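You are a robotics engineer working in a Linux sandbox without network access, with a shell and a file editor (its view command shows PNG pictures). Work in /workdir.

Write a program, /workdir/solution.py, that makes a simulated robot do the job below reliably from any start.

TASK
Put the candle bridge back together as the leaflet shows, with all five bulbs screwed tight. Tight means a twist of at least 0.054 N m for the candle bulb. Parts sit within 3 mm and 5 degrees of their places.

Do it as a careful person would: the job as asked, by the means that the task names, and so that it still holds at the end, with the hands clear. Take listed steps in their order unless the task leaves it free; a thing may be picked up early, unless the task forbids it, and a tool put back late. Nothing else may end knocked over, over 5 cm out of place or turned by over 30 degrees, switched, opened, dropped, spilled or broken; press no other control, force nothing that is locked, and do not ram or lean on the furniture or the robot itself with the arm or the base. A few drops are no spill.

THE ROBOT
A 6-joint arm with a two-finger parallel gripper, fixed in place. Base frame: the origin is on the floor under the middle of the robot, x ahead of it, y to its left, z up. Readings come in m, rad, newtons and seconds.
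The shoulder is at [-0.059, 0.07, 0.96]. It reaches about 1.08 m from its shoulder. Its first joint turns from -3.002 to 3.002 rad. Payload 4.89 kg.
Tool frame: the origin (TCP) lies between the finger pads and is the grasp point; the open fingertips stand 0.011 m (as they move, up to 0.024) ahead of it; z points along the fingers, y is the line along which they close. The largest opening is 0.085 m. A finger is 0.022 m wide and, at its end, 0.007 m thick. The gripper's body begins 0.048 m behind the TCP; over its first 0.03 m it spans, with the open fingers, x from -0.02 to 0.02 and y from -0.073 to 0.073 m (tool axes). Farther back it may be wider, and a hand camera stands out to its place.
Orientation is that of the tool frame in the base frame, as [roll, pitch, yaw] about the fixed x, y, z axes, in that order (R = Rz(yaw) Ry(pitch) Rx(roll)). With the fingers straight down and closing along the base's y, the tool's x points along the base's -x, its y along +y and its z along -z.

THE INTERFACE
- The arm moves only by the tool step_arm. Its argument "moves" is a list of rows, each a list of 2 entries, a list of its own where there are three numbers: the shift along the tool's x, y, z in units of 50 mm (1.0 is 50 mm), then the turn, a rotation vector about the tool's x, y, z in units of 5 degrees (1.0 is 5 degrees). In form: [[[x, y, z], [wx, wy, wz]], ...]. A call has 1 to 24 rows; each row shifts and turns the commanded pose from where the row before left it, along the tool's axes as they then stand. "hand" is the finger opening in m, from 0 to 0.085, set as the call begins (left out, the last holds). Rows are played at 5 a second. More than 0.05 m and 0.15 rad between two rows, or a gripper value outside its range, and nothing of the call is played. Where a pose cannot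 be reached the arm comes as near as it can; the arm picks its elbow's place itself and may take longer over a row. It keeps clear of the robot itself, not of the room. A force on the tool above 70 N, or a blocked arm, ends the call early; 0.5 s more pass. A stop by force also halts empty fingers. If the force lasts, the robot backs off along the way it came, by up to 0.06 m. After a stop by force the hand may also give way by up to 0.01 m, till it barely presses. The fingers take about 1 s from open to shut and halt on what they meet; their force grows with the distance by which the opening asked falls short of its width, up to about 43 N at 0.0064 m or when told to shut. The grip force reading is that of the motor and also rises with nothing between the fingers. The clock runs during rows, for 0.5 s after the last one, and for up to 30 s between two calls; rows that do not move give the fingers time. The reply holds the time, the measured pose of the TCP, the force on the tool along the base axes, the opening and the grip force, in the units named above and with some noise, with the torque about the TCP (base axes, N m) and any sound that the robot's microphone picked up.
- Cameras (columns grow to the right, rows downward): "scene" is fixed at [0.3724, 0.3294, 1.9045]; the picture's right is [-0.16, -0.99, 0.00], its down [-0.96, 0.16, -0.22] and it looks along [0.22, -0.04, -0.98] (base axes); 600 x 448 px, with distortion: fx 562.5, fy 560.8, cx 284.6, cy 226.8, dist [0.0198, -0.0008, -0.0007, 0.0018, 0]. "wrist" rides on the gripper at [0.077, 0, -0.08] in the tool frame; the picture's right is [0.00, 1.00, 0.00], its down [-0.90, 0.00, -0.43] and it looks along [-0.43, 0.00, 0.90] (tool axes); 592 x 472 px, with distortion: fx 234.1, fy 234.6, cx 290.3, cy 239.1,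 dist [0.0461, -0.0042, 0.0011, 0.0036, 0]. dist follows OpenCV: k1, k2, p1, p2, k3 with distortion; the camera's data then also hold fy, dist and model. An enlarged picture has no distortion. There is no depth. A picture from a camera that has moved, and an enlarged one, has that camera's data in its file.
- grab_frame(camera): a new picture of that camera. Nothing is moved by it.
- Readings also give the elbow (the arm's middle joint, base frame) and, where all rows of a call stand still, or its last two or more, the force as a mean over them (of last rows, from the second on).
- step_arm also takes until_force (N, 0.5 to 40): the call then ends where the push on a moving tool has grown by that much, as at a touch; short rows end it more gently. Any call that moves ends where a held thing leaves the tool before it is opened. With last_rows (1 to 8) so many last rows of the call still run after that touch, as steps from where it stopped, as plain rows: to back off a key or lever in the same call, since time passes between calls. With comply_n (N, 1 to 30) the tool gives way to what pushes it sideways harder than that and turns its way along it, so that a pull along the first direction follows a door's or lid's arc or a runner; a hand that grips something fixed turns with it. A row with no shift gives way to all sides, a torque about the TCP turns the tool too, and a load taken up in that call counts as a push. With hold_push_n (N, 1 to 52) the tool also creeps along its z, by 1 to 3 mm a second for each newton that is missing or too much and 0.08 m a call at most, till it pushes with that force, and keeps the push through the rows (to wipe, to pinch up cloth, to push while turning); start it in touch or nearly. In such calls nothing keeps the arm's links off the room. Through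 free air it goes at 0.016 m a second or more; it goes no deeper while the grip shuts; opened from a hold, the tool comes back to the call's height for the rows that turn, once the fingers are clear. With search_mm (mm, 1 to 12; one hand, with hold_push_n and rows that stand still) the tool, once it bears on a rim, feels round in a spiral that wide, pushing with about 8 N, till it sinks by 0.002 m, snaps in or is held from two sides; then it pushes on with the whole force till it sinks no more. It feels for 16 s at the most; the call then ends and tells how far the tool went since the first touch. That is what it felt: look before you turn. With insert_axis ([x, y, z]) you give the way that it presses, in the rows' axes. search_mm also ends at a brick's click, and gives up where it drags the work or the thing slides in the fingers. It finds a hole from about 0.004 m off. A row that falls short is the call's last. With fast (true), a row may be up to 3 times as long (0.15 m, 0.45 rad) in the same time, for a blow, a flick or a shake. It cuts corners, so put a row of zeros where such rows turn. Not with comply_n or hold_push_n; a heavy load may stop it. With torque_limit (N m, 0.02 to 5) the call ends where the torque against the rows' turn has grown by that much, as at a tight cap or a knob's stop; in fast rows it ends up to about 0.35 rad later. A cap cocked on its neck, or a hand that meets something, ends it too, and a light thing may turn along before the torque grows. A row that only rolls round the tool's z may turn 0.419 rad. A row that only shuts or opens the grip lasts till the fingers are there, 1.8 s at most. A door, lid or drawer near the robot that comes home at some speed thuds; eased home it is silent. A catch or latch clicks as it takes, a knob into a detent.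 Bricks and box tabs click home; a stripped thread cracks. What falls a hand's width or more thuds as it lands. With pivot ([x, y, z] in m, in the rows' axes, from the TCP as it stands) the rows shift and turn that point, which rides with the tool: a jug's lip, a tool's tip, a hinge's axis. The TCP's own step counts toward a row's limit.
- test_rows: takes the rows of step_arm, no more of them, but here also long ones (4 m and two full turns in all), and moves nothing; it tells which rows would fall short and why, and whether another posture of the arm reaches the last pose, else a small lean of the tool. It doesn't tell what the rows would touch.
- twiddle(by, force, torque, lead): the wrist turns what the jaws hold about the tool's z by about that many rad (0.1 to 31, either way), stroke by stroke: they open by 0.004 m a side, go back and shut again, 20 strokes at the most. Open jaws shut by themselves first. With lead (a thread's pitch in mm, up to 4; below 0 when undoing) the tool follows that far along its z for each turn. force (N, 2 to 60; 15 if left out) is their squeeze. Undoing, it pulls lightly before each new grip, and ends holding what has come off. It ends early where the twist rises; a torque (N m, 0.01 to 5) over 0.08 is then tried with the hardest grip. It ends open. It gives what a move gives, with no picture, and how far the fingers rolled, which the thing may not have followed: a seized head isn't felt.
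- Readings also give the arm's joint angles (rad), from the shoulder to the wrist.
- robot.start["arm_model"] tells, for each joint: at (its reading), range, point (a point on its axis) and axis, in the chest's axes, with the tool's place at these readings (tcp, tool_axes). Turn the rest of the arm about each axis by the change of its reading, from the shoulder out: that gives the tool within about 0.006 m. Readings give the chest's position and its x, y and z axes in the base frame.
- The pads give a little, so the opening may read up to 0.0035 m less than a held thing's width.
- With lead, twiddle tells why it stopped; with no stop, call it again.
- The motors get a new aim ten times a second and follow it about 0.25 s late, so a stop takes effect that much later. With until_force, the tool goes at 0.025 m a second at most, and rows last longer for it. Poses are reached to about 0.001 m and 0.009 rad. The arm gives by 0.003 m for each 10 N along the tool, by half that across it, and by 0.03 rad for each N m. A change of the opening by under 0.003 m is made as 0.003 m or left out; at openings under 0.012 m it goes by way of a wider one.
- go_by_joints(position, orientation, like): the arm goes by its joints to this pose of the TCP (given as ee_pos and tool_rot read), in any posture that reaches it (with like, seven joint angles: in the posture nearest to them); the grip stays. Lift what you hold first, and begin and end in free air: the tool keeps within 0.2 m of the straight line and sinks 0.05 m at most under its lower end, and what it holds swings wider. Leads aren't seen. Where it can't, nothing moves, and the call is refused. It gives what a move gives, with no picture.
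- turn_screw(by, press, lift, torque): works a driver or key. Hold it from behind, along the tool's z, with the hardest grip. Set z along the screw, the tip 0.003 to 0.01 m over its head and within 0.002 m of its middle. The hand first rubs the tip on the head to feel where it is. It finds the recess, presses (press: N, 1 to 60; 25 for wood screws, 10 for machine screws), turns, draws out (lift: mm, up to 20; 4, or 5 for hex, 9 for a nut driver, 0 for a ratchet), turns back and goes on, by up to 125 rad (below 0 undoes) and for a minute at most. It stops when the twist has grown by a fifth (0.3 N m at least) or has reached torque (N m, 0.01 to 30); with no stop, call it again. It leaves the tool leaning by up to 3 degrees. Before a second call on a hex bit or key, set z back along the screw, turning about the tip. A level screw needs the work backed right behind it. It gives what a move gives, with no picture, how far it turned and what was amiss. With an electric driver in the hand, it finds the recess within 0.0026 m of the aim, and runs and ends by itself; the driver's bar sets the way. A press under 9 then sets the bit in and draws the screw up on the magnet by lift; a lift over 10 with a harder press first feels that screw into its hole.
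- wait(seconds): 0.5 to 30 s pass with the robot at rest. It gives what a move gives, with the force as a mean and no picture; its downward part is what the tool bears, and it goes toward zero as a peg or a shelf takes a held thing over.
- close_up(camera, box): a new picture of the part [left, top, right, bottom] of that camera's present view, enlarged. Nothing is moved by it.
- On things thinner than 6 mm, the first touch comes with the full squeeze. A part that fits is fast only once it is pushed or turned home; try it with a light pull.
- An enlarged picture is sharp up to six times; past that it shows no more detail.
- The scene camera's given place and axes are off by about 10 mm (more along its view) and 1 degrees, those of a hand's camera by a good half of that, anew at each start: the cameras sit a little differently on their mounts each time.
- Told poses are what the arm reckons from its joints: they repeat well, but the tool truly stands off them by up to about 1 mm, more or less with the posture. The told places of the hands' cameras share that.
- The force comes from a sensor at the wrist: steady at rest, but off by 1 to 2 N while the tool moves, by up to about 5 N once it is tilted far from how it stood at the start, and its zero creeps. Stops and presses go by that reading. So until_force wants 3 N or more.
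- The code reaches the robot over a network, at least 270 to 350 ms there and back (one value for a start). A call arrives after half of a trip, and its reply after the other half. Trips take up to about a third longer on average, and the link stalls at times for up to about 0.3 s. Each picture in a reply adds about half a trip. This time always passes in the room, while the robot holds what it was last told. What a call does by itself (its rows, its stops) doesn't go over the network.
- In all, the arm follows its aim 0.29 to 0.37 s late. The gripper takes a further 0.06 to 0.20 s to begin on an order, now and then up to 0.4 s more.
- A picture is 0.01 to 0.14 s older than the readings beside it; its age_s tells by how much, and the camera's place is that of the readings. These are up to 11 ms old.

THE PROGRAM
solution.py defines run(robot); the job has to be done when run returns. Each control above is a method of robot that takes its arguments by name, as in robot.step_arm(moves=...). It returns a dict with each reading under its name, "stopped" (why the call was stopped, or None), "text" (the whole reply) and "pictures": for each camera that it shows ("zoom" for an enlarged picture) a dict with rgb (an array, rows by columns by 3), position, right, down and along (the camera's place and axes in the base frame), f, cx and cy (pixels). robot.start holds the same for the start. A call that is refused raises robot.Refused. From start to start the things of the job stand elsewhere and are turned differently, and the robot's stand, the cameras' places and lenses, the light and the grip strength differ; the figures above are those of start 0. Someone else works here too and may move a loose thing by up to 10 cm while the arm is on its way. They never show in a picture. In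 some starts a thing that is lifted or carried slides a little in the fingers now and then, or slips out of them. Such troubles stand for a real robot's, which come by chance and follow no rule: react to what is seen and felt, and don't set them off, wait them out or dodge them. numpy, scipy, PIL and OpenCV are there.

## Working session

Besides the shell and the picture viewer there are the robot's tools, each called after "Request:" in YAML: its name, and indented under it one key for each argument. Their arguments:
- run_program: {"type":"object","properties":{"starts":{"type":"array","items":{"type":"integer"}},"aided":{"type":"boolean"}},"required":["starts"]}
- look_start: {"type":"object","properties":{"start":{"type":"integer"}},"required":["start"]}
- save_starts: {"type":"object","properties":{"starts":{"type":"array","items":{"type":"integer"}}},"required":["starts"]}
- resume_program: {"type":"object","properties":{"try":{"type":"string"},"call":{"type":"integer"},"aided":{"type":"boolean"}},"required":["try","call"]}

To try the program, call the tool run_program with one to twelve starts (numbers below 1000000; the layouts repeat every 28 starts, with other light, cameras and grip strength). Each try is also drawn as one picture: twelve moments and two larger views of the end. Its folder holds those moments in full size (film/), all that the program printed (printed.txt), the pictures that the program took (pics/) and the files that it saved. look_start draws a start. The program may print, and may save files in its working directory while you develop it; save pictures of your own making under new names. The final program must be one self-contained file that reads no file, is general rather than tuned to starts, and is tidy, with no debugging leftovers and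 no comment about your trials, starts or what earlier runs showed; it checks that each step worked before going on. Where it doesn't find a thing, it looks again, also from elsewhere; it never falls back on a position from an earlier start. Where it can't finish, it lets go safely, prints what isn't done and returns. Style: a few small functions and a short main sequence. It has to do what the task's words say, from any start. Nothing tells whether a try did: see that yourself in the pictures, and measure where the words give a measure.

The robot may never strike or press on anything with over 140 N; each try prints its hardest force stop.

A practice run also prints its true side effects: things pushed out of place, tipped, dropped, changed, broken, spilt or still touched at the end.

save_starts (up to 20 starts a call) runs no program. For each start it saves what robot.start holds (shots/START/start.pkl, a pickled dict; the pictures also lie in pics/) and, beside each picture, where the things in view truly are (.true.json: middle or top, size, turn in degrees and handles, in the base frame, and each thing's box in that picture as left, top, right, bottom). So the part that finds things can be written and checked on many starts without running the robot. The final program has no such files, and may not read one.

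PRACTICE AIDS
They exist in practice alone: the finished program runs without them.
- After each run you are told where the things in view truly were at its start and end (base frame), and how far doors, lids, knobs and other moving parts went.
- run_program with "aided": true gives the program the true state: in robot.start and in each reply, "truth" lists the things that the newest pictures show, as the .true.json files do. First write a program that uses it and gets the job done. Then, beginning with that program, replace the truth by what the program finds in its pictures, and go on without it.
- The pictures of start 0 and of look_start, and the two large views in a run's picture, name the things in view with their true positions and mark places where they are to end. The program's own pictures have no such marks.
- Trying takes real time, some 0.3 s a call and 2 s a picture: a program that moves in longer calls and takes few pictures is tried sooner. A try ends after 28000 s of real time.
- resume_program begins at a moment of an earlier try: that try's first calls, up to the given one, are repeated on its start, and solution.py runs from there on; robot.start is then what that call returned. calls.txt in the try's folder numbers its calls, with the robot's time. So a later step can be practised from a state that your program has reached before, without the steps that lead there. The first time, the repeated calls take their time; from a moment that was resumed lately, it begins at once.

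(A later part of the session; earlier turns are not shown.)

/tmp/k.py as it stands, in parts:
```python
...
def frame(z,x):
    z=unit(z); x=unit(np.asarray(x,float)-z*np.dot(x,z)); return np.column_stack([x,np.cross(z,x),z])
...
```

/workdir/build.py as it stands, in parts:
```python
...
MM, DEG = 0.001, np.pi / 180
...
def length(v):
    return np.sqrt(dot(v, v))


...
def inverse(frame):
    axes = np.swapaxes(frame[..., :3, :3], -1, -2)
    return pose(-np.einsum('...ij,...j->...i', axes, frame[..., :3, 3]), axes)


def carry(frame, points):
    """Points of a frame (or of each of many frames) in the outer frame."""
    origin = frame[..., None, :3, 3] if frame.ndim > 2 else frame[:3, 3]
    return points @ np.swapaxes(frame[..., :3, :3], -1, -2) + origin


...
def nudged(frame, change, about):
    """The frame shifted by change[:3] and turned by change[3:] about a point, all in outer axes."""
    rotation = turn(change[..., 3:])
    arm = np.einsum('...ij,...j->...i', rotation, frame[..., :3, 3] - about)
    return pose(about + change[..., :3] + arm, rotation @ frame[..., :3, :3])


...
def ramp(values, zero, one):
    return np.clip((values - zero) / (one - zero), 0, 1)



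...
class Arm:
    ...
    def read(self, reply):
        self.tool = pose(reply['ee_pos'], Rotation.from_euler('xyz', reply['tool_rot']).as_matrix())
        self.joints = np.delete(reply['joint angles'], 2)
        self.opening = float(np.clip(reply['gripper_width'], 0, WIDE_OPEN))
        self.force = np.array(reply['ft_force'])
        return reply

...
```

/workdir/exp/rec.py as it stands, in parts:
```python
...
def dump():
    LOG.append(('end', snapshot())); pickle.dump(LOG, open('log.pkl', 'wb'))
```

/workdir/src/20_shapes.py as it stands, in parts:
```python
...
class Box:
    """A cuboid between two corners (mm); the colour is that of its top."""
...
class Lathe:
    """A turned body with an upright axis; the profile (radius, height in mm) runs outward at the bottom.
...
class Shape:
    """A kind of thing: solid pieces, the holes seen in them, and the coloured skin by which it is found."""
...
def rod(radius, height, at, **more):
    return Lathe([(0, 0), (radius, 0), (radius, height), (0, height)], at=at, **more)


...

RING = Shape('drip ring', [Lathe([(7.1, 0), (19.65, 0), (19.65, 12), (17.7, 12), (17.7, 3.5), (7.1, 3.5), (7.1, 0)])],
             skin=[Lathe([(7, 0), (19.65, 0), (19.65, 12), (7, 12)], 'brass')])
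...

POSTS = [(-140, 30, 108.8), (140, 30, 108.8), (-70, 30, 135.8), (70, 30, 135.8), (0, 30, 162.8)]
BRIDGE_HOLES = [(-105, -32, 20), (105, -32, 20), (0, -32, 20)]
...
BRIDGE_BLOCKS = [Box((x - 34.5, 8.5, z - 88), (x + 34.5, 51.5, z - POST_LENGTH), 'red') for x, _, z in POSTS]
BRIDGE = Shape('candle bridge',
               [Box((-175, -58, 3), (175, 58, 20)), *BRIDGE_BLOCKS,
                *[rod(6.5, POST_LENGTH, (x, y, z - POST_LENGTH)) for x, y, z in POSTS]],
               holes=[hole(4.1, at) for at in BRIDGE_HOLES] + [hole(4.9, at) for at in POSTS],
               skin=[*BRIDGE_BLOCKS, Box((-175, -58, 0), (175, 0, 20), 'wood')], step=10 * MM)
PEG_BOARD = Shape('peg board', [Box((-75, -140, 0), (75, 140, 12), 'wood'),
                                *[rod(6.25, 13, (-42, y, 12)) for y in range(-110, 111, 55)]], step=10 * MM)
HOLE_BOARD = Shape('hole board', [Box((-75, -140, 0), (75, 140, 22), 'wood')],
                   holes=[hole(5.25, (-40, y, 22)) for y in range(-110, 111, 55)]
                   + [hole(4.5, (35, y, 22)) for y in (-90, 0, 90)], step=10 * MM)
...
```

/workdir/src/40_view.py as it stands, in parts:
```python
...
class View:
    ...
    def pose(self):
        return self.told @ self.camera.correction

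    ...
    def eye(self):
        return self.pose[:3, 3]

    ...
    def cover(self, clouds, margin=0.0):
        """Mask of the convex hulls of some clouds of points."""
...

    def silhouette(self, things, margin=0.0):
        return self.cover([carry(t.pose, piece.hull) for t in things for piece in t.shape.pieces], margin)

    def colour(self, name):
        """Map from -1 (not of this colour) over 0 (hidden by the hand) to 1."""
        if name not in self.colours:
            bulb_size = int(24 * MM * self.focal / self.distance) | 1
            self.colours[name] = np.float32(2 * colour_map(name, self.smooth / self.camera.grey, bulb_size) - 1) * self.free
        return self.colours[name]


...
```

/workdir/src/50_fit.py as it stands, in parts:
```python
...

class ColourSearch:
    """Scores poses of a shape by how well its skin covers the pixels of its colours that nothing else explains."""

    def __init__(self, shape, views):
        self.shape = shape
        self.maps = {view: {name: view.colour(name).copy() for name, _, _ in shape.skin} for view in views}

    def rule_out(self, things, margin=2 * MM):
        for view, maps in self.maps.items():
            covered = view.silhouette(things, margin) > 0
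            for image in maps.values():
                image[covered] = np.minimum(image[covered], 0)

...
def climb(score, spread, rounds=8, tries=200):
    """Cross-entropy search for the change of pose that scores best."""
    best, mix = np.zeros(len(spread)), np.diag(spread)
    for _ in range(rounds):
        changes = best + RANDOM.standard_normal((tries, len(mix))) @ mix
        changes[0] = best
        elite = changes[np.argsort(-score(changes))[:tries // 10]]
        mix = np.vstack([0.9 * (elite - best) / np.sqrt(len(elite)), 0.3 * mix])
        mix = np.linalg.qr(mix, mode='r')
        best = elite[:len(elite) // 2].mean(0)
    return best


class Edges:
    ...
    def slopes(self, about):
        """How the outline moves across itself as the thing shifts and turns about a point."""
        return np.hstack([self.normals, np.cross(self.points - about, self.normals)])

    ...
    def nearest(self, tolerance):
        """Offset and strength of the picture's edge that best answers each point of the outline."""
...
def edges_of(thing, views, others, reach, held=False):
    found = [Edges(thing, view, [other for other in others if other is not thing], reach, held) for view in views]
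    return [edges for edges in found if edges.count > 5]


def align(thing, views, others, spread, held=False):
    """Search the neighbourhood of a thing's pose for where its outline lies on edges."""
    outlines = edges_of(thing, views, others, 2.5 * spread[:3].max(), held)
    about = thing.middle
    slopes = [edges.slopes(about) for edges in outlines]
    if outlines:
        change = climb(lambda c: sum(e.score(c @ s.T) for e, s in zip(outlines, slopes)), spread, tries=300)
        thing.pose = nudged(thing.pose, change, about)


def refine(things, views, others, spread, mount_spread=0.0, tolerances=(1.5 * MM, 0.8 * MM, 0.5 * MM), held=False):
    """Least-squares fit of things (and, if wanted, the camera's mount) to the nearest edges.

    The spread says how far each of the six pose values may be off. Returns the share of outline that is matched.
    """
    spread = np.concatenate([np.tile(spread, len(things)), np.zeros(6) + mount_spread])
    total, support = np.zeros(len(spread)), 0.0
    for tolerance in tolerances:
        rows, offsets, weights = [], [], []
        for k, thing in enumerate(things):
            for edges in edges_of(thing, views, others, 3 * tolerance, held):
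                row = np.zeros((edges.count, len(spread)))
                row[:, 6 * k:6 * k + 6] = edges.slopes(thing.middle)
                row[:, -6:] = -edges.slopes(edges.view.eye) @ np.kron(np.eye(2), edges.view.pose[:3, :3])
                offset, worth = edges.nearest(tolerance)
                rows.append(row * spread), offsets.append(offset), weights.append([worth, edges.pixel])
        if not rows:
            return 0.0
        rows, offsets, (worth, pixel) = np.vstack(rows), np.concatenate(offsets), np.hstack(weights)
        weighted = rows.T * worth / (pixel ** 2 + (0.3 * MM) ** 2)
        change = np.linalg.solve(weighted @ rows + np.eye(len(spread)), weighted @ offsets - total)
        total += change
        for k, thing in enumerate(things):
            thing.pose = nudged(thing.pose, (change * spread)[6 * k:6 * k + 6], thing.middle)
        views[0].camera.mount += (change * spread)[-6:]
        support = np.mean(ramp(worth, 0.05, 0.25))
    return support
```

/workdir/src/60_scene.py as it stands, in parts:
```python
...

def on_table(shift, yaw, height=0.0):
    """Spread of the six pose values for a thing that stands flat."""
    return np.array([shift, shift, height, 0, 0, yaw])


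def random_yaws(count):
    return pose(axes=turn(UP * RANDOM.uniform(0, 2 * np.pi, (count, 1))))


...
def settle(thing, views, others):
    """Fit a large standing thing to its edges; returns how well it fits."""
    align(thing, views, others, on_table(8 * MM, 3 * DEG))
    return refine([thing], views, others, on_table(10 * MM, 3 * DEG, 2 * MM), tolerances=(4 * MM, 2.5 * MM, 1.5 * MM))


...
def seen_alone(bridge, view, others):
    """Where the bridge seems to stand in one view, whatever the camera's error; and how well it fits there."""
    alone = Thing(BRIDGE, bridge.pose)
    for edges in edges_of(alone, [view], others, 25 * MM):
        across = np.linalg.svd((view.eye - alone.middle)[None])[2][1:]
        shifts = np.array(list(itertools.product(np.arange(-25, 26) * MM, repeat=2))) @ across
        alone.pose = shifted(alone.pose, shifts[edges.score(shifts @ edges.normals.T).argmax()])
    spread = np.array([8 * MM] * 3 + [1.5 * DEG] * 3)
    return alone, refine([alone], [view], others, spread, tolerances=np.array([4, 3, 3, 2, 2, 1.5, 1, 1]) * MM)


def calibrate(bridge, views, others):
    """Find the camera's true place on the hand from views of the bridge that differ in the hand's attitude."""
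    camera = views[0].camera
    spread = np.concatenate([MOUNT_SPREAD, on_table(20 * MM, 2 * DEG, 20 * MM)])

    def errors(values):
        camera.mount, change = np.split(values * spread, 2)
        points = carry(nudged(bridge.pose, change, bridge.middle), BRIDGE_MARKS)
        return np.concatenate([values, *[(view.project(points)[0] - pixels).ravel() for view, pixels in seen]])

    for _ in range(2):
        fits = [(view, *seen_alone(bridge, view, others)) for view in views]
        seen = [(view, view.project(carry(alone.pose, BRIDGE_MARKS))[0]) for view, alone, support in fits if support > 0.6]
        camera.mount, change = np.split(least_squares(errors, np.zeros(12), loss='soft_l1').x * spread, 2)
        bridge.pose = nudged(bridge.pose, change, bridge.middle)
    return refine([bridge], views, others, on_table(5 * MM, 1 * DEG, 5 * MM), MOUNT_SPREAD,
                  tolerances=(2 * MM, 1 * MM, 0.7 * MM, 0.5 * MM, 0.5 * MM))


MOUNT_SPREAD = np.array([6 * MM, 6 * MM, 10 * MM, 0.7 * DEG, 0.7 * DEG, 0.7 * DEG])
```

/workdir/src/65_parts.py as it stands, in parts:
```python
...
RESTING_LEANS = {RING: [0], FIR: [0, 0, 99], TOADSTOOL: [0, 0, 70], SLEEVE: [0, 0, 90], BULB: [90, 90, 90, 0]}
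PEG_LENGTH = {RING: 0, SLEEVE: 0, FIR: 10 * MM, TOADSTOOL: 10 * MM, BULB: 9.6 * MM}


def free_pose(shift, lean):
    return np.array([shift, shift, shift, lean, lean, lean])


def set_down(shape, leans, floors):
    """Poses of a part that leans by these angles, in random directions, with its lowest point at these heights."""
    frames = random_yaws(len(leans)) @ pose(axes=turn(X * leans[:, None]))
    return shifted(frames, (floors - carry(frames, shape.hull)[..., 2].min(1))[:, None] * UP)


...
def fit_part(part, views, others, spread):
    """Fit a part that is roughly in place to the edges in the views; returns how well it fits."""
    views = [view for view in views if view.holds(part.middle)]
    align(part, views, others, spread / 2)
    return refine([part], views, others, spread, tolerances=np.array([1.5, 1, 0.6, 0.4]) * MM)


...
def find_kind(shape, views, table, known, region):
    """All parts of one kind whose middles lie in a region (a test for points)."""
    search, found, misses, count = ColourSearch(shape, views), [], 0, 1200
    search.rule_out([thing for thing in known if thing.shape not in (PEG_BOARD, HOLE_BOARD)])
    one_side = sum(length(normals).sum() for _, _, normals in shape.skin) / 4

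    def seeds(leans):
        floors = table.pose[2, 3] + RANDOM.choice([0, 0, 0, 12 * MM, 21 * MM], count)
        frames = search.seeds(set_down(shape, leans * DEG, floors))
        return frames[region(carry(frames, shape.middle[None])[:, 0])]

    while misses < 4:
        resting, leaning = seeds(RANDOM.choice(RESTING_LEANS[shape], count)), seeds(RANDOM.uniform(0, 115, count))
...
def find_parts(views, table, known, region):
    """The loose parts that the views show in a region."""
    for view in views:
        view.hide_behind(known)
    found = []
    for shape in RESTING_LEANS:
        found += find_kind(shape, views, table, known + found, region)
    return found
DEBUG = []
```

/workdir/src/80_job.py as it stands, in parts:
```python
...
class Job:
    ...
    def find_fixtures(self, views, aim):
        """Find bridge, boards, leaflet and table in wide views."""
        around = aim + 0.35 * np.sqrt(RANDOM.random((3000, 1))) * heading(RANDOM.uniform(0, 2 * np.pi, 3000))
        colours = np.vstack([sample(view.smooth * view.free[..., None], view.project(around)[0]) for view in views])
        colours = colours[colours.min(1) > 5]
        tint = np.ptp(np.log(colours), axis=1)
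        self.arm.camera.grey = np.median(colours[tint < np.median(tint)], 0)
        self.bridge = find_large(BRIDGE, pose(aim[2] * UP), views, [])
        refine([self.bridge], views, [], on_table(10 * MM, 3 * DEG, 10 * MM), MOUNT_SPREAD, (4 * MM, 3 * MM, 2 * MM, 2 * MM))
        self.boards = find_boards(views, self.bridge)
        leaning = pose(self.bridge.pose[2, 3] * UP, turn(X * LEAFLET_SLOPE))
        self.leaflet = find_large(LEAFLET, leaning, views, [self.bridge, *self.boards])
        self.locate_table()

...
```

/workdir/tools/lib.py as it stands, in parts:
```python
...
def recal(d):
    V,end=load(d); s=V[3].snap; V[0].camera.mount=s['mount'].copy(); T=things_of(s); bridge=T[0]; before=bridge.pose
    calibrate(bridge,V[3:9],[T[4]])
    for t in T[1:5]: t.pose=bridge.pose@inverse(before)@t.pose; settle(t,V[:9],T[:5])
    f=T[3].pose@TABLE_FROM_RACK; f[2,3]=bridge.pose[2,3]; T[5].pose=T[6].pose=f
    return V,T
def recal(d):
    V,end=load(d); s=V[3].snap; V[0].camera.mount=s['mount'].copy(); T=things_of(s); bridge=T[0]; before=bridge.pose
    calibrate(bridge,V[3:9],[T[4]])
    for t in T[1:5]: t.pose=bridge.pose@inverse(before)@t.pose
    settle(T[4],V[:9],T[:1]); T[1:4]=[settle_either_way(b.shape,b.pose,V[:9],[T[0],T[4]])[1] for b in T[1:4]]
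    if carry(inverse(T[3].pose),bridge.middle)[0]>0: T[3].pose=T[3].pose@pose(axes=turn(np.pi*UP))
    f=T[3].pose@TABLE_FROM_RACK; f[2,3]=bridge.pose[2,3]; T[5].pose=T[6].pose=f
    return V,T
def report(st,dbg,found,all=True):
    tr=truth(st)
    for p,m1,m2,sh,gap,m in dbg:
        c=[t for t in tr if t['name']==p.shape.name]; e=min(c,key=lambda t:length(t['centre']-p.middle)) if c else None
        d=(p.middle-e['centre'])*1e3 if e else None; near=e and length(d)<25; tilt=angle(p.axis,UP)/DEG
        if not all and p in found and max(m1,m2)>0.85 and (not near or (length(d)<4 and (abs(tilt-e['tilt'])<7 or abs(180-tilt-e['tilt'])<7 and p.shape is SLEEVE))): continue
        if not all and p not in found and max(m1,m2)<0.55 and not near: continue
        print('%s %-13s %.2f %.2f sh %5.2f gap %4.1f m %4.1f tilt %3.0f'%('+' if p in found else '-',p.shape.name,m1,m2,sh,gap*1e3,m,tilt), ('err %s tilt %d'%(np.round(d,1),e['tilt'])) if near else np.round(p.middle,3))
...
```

View /tmp/a.png

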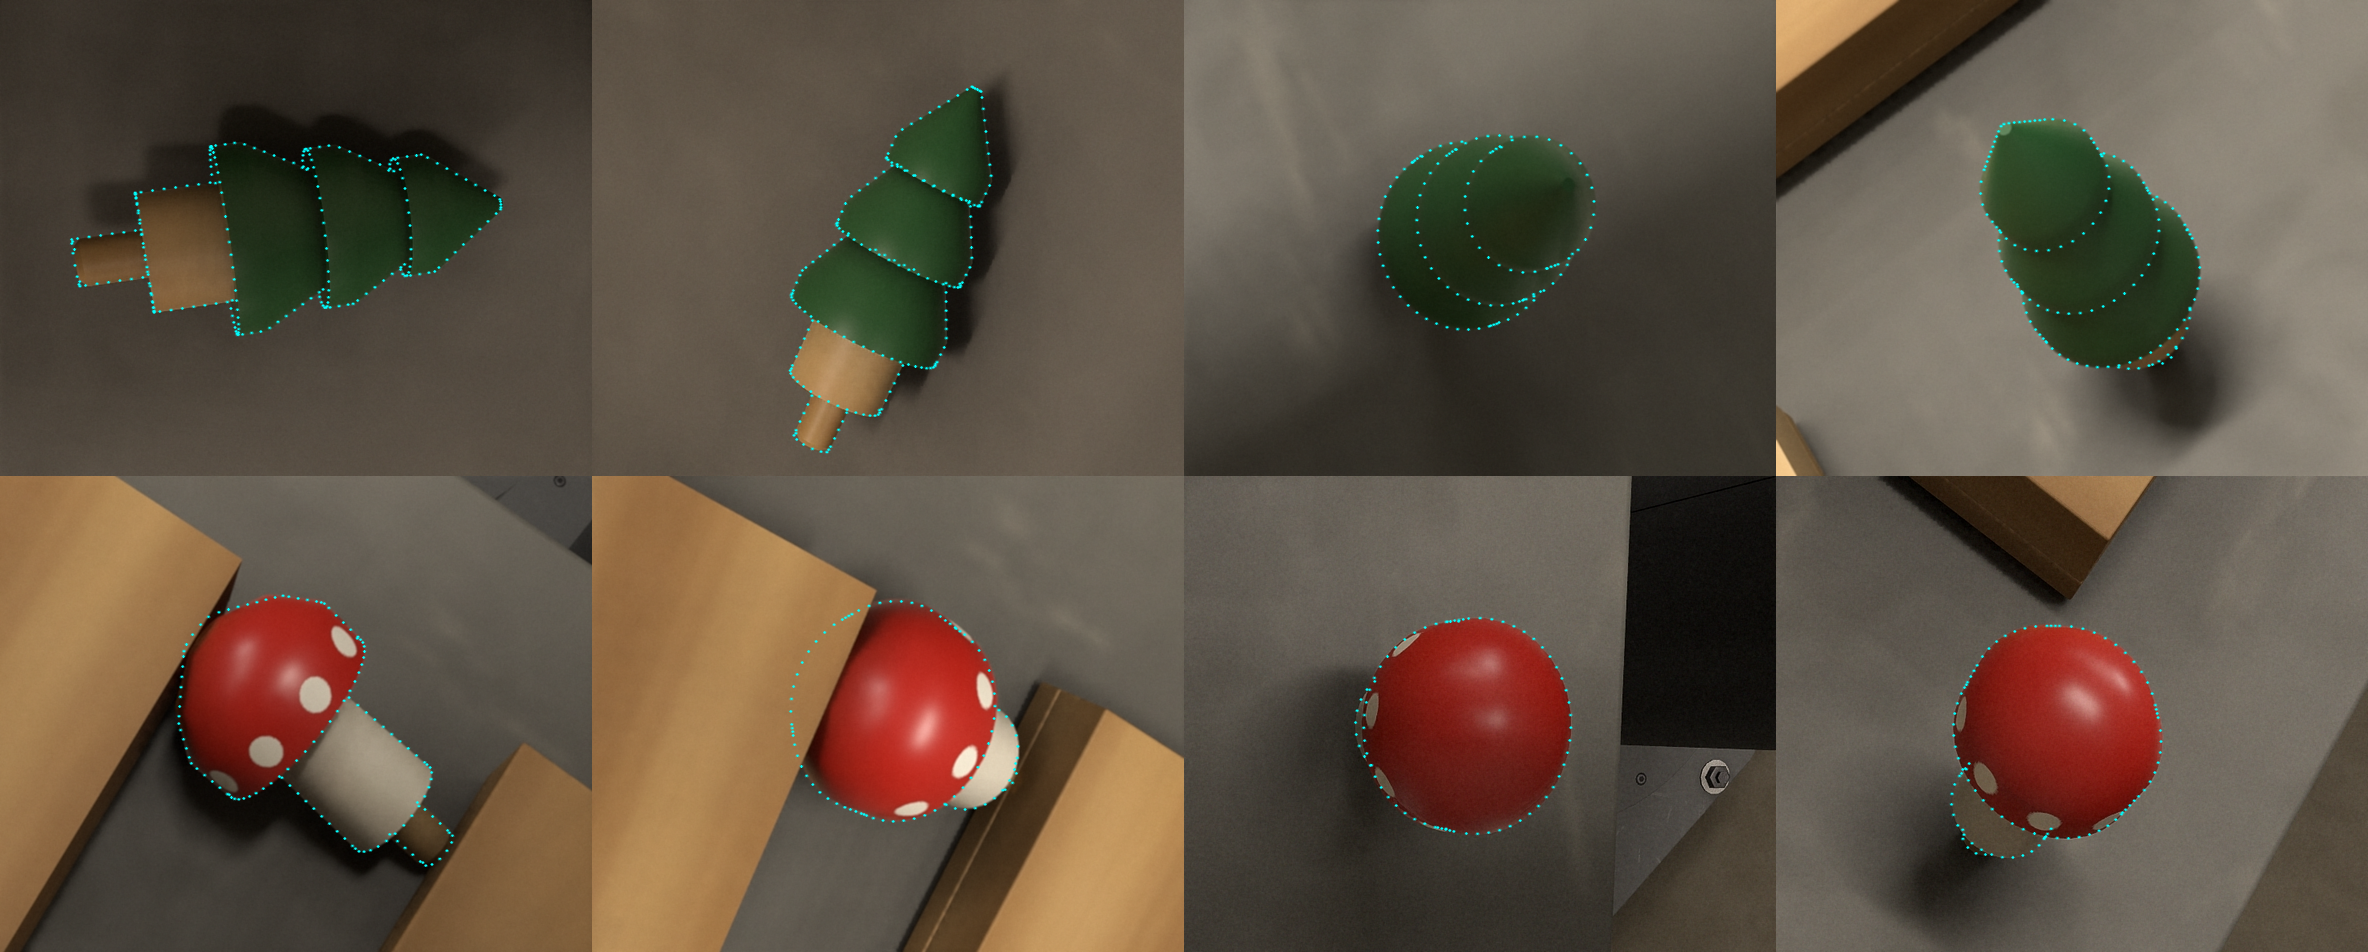

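```bash
cd /workdir; python3 - <<'E'
s=open('src/20_shapes.py').read()
a=s.index("RING = Shape("); b=s.index("POSTS = [")
s=s[:a]+'''RING = Shape('drip ring', [Lathe([(7.05, 0), (13, 0), (19.7, 3), (19.7, 12), (17.7, 12), (17.7, 7), (11, 4), (7.05, 4),
                                  (7.05, 0)], sharp=[3, 4, 7])],
             skin=[Lathe([(7, 1), (19.7, 3), (19.7, 12), (7, 9)], 'brass')])
SLEEVE = Shape('candle sleeve', [Lathe([(8, 0), (9.22, 0), (9.22, 59.5), (8, 59.5), (7, 58.5), (7, 1), (8, 0)],
                                       sharp=[1, 2, 4, 5])],
               skin=[Lathe([(7, 0), (9.2, 0), (9.2, 59.5), (7, 59.5)], 'cream')])
BULB = Shape('candle bulb', [Lathe([(0, 0), (1.9, 0), (4.35, 2.5), (4.35, 10.3), (6.85, 10.3), (7.57, 13), (7.6, 24),
                                    (6.6, 31), (5, 39), (1.15, 50.4), (0, 50.4)], sharp=[4])],
             skin=[Lathe([(0, 10.3), (7.5, 11), (7.6, 24), (5, 39), (1.2, 50.4)], 'white'),
                   Lathe([(0, 0), (4.35, 2), (4.35, 10.3)], 'brass')])
FIR = Shape('fir tree', [Lathe([(0, 0), (4, 0), (4, 12), (10, 12), (10, 26), (15.9, 26), (15.9, 30.9), (10.2, 42),
                                (13.45, 42), (13.45, 46.9), (7.9, 57), (9.95, 57), (9.95, 61.9), (1, 75), (0, 75)],
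                               sharp=[1, 3, 5])],
            skin=[Lathe([(10, 26), (15.9, 26), (15.5, 31), (12, 47), (9, 62), (1, 75)], 'green')])
TOADSTOOL = Shape('toadstool', [Lathe([(0, 0), (4, 0), (4, 12), (9.6, 12), (8.55, 36), (16.95, 36), (16.95, 44.5),
                                       (13.5, 50), (8.7, 54), (4, 56), (0, 56)], sharp=[1, 3, 5])],
                  skin=[Lathe([(8.5, 36), (17, 36), (17, 44.5), (13.5, 50), (4, 56), (0, 56)], 'red'),
                        Lathe([(4, 12), (9.6, 12), (9.3, 20)], 'white')])

'''+s[b:]
s=s.replace("[Box((-175, -58, 3), (175, 58, 20)), *BRIDGE_BLOCKS","[Box((-175, -58, 3), (175, 58, 20), 'wood'), *BRIDGE_BLOCKS")
s=s.replace("""PEG_BOARD = Shape('peg board', [Box((-75, -140, 0), (75, 140, 12), 'wood'),
                                *[rod(6.25, 13, (-42, y, 12)) for y in range(-110, 111, 55)]], step=10 * MM)""","""PEG_BOARD = Shape('peg board', [Box((-75, -140, 0), (75, 140, 12), 'wood'),
                                *[rod(6.25, 13, (-42, y, 12), colour='wood') for y in range(-110, 111, 55)]], step=10 * MM)""")
open('src/20_shapes.py','w').write(s)

s=open('src/40_view.py').read()
a=s.index("    def silhouette"); b=s.index("    def colour(")
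s=s[:a]+'''    def silhouette(self, things, margin=0.0, but=None):
        """Mask of the things, without their pieces of one colour."""
        return self.cover([carry(thing.pose, piece.hull) for thing in things for piece in thing.shape.pieces
                           if not but or piece.colour != but], margin)

'''+s[b:]
open('src/40_view.py','w').write(s)

s=open('src/50_fit.py').read()
s=s.replace("def rule_out(self, things, margin=2 * MM):","def rule_out(self, things, margin=2 * MM, but=None):").replace("view.silhouette(things, margin) > 0","view.silhouette(things, margin, but) > 0")
s=s.replace("best, mix = np.zeros(len(spread)), np.diag(spread)","best, mix = np.zeros(6), spread")
s=s.replace("2.5 * spread[:3].max()","2.5 * length(spread[:, :3]).max()")
a=s.index("def refine(")
s=s[:a]+'''def refine(thing, views, others, spread, tolerances, mount_spread=np.zeros((6, 6)), held=False):
    """Least-squares fit of a thing (and, if wanted, the camera's mount) to the nearest edges, within tolerances in mm.

    Returns the share of the outline that is matched, or None if hardly any of it is in view.
    """
    total = np.zeros(12)
    for tolerance in np.array(tolerances) * MM:
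        outlines = edges_of(thing, views, others, 3 * tolerance, held)
        if not outlines:
            return 0.0
        rows = np.vstack([np.hstack([edges.slopes(thing.middle) @ spread.T,
                                     -edges.slopes(edges.view.eye) @ (mount_spread @ in_axes(edges.view.pose)).T])
                          for edges in outlines])
        offsets, worth = np.hstack([edges.nearest(tolerance) for edges in outlines])
        weighted = rows.T * worth / (np.concatenate([edges.pixel for edges in outlines]) ** 2 + (0.3 * MM) ** 2)
        change = np.linalg.solve(weighted @ rows + np.eye(12), weighted @ offsets - total)
        total += change
        thing.pose = nudged(thing.pose, change[:6] @ spread, thing.middle)
        outlines[0].view.camera.mount += change[6:] @ mount_spread
    return np.mean(ramp(worth, 0.05, 0.25))
'''
s=s.replace("Returns the share of the outline that is matched, or None if hardly any of it is in view.","Returns the share of the outline that is matched.")
s=s.replace("class ColourSearch:",'''# A spread is a matrix whose rows are the likely errors of a pose: a shift and a turn, in the base frame.

def on_table(shift, yaw, height=0.0):
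    return np.diag([shift, shift, height, 0, 0, yaw])


def free_pose(shift, lean):
    return np.diag([shift, shift, shift, lean, lean, lean])


def in_axes(frame):
    """Takes a spread from the axes of a frame to those of the base."""
    return np.kron(np.eye(2), frame[:3, :3].T)


class ColourSearch:''')
open('src/50_fit.py','w').write(s)

s=open('src/60_scene.py').read()
a=s.index("def on_table"); b=s.index("def random_yaws")
s=s[:a]+"MOUNT_SPREAD = np.diag([6 * MM, 6 * MM, 10 * MM, 0.7 * DEG, 0.7 * DEG, 0.7 * DEG])\n\n\n"+s[b:]
s=s[:s.rindex("\n\nMOUNT_SPREAD")]
s=s.replace("refine([thing], views, others, on_table(10 * MM, 3 * DEG, 2 * MM), tolerances=(4 * MM, 2.5 * MM, 1.5 * MM))","refine(thing, views, others, on_table(10 * MM, 3 * DEG, 2 * MM), (4, 2.5, 1.5))")
s=s.replace("""    spread = np.array([8 * MM] * 3 + [1.5 * DEG] * 3)
    return alone, refine([alone], [view], others, spread, tolerances=np.array([4, 3, 3, 2, 2, 1.5, 1, 1]) * MM)""","""    return alone, refine(alone, [view], others, free_pose(8 * MM, 1.5 * DEG), (4, 3, 3, 2, 2, 1.5, 1, 1))""")
s=s.replace("spread = np.concatenate([MOUNT_SPREAD, on_table(20 * MM, 2 * DEG, 20 * MM)])","spread = np.concatenate([MOUNT_SPREAD.diagonal(), on_table(20 * MM, 2 * DEG, 20 * MM).diagonal()])")
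s=s.replace("""    return refine([bridge], views, others, on_table(5 * MM, 1 * DEG, 5 * MM), MOUNT_SPREAD,
                  tolerances=(2 * MM, 1 * MM, 0.7 * MM, 0.5 * MM, 0.5 * MM))""","""    return refine(bridge, views, others, on_table(5 * MM, 1 * DEG, 5 * MM), (2, 1.5, 1, 1, 0.7, 0.7, 0.7), MOUNT_SPREAD)""")
open('src/60_scene.py','w').write(s)

s=open('src/65_parts.py').read()
a=s.index("def free_pose"); b=s.index("def set_down"); s=s[:a]+s[b:]
s=s.replace("FIR: 10 * MM, TOADSTOOL: 10 * MM, BULB: 9.6 * MM","FIR: 12 * MM, TOADSTOOL: 12 * MM, BULB: 10.3 * MM")
s=s.replace("refine([part], views, others, spread, tolerances=np.array([1.5, 1, 0.6, 0.4]) * MM)","refine(part, views, others, spread, (1.5, 1, 0.6, 0.5))")
s=s.replace("[0, 0, 0, 12 * MM, 21 * MM]","[0, 0, 0, 0, 11 * MM, 12 * MM, 21 * MM]")
s=s.replace("    search.rule_out([thing for thing in known if thing.shape not in (PEG_BOARD, HOLE_BOARD)])\n","""    search.rule_out(known, but='wood')
    search.rule_out([thing for thing in known if thing.shape is BRIDGE and shape is SLEEVE])
""")
open('src/65_parts.py','w').write(s)
s=open('src/80_job.py').read()
s=s.replace("refine([self.bridge], views, [], on_table(10 * MM, 3 * DEG, 10 * MM), MOUNT_SPREAD, (4 * MM, 3 * MM, 2 * MM, 2 * MM))","refine(self.bridge, views, [], on_table(10 * MM, 3 * DEG, 10 * MM), (4, 3, 2, 2), MOUNT_SPREAD)")
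open('src/80_job.py','w').write(s)
E
cat > /tmp/t1.py <<'E'
exec(open('/workdir/tools/lib.py').read())
out={}
for d in ('017_start0','017_start9','017_start1','017_start21','014_start20','014_start23','015_start10'):
    V,T=recal(d); st=int(d.split('start')[1]); t0=time.time(); DEBUG.clear()
    def region(p): l=carry(inverse(T[5].pose),p); return np.all((l>[0,-.01,-.005])&(l<[1.05,.62,.12]),-1)
    F=find_parts(V[3:15],T[5],T[:5],region); print(st,len(F),'%.1f s'%(time.time()-t0),T[0].pose[2,3]); report(st,DEBUG,F,False)
    out[st]=([(t.shape.name,t.pose) for t in T],[(t.shape.name,t.pose) for t in F])
pickle.dump(out,open('/tmp/lay.pkl','wb'))
E
python3 /tmp/t1.py
```

```text
0 18 10.5 s 0.741433559355198
+ fir tree      0.76 0.77 sh  0.85 gap -0.0 m  7.2 tilt   1 err [-0.5  0.3  2. ] tilt 0
+ fir tree      0.79 0.79 sh  0.78 gap -0.0 m  5.8 tilt   0 err [-0.9  1.2  1.7] tilt 0
+ candle sleeve 0.75 0.59 sh  0.33 gap  0.2 m  0.6 tilt   0 err [-3.8  2.3  0.7] tilt 0
9 18 10.6 s 0.7404570702592274
- candle bulb   0.55 0.14 sh  0.43 gap  0.1 m  0.4 tilt  90 [0.948 0.455 0.748]
1 18 10.5 s 0.7412501457438723
+ drip ring     1.05 0.00 sh  0.94 gap  1.5 m  2.5 tilt 179 err [0.8 1.6 2.8] tilt 0
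+ fir tree      0.80 0.80 sh  0.87 gap -0.0 m  5.4 tilt   0 err [1.1 1.4 1.3] tilt 0
+ toadstool     0.83 0.73 sh  0.83 gap  2.6 m  0.7 tilt  70 err [ 3.8  3.4 12.5] tilt 70
+ candle bulb   0.66 0.73 sh  0.78 gap  8.0 m  1.8 tilt 119 err [ 1.5  1.1 -1.6] tilt 90
21 17 9.2 s 0.740737378675247
20 18 12.3 s 0.7402122376905902
+ fir tree      0.84 0.28 sh  0.65 gap  0.0 m  1.8 tilt  98 err [ 0.4 -0.5 -0.4] tilt 99
23 18 8.2 s 0.7406555236148487
+ drip ring     0.76 0.78 sh  0.76 gap  1.5 m  3.7 tilt 179 err [-0.5 -0.7 -1.9] tilt 15
+ fir tree      0.78 0.78 sh  0.84 gap  0.3 m  2.6 tilt   0 err [-0.1 -1.7  1.5] tilt 0
10 18 7.0 s 0.7410580479472624
+ fir tree      0.83 0.83 sh  0.57 gap -0.0 m  2.3 tilt   1 err [0.5 1.3 1.9] tilt 0
```

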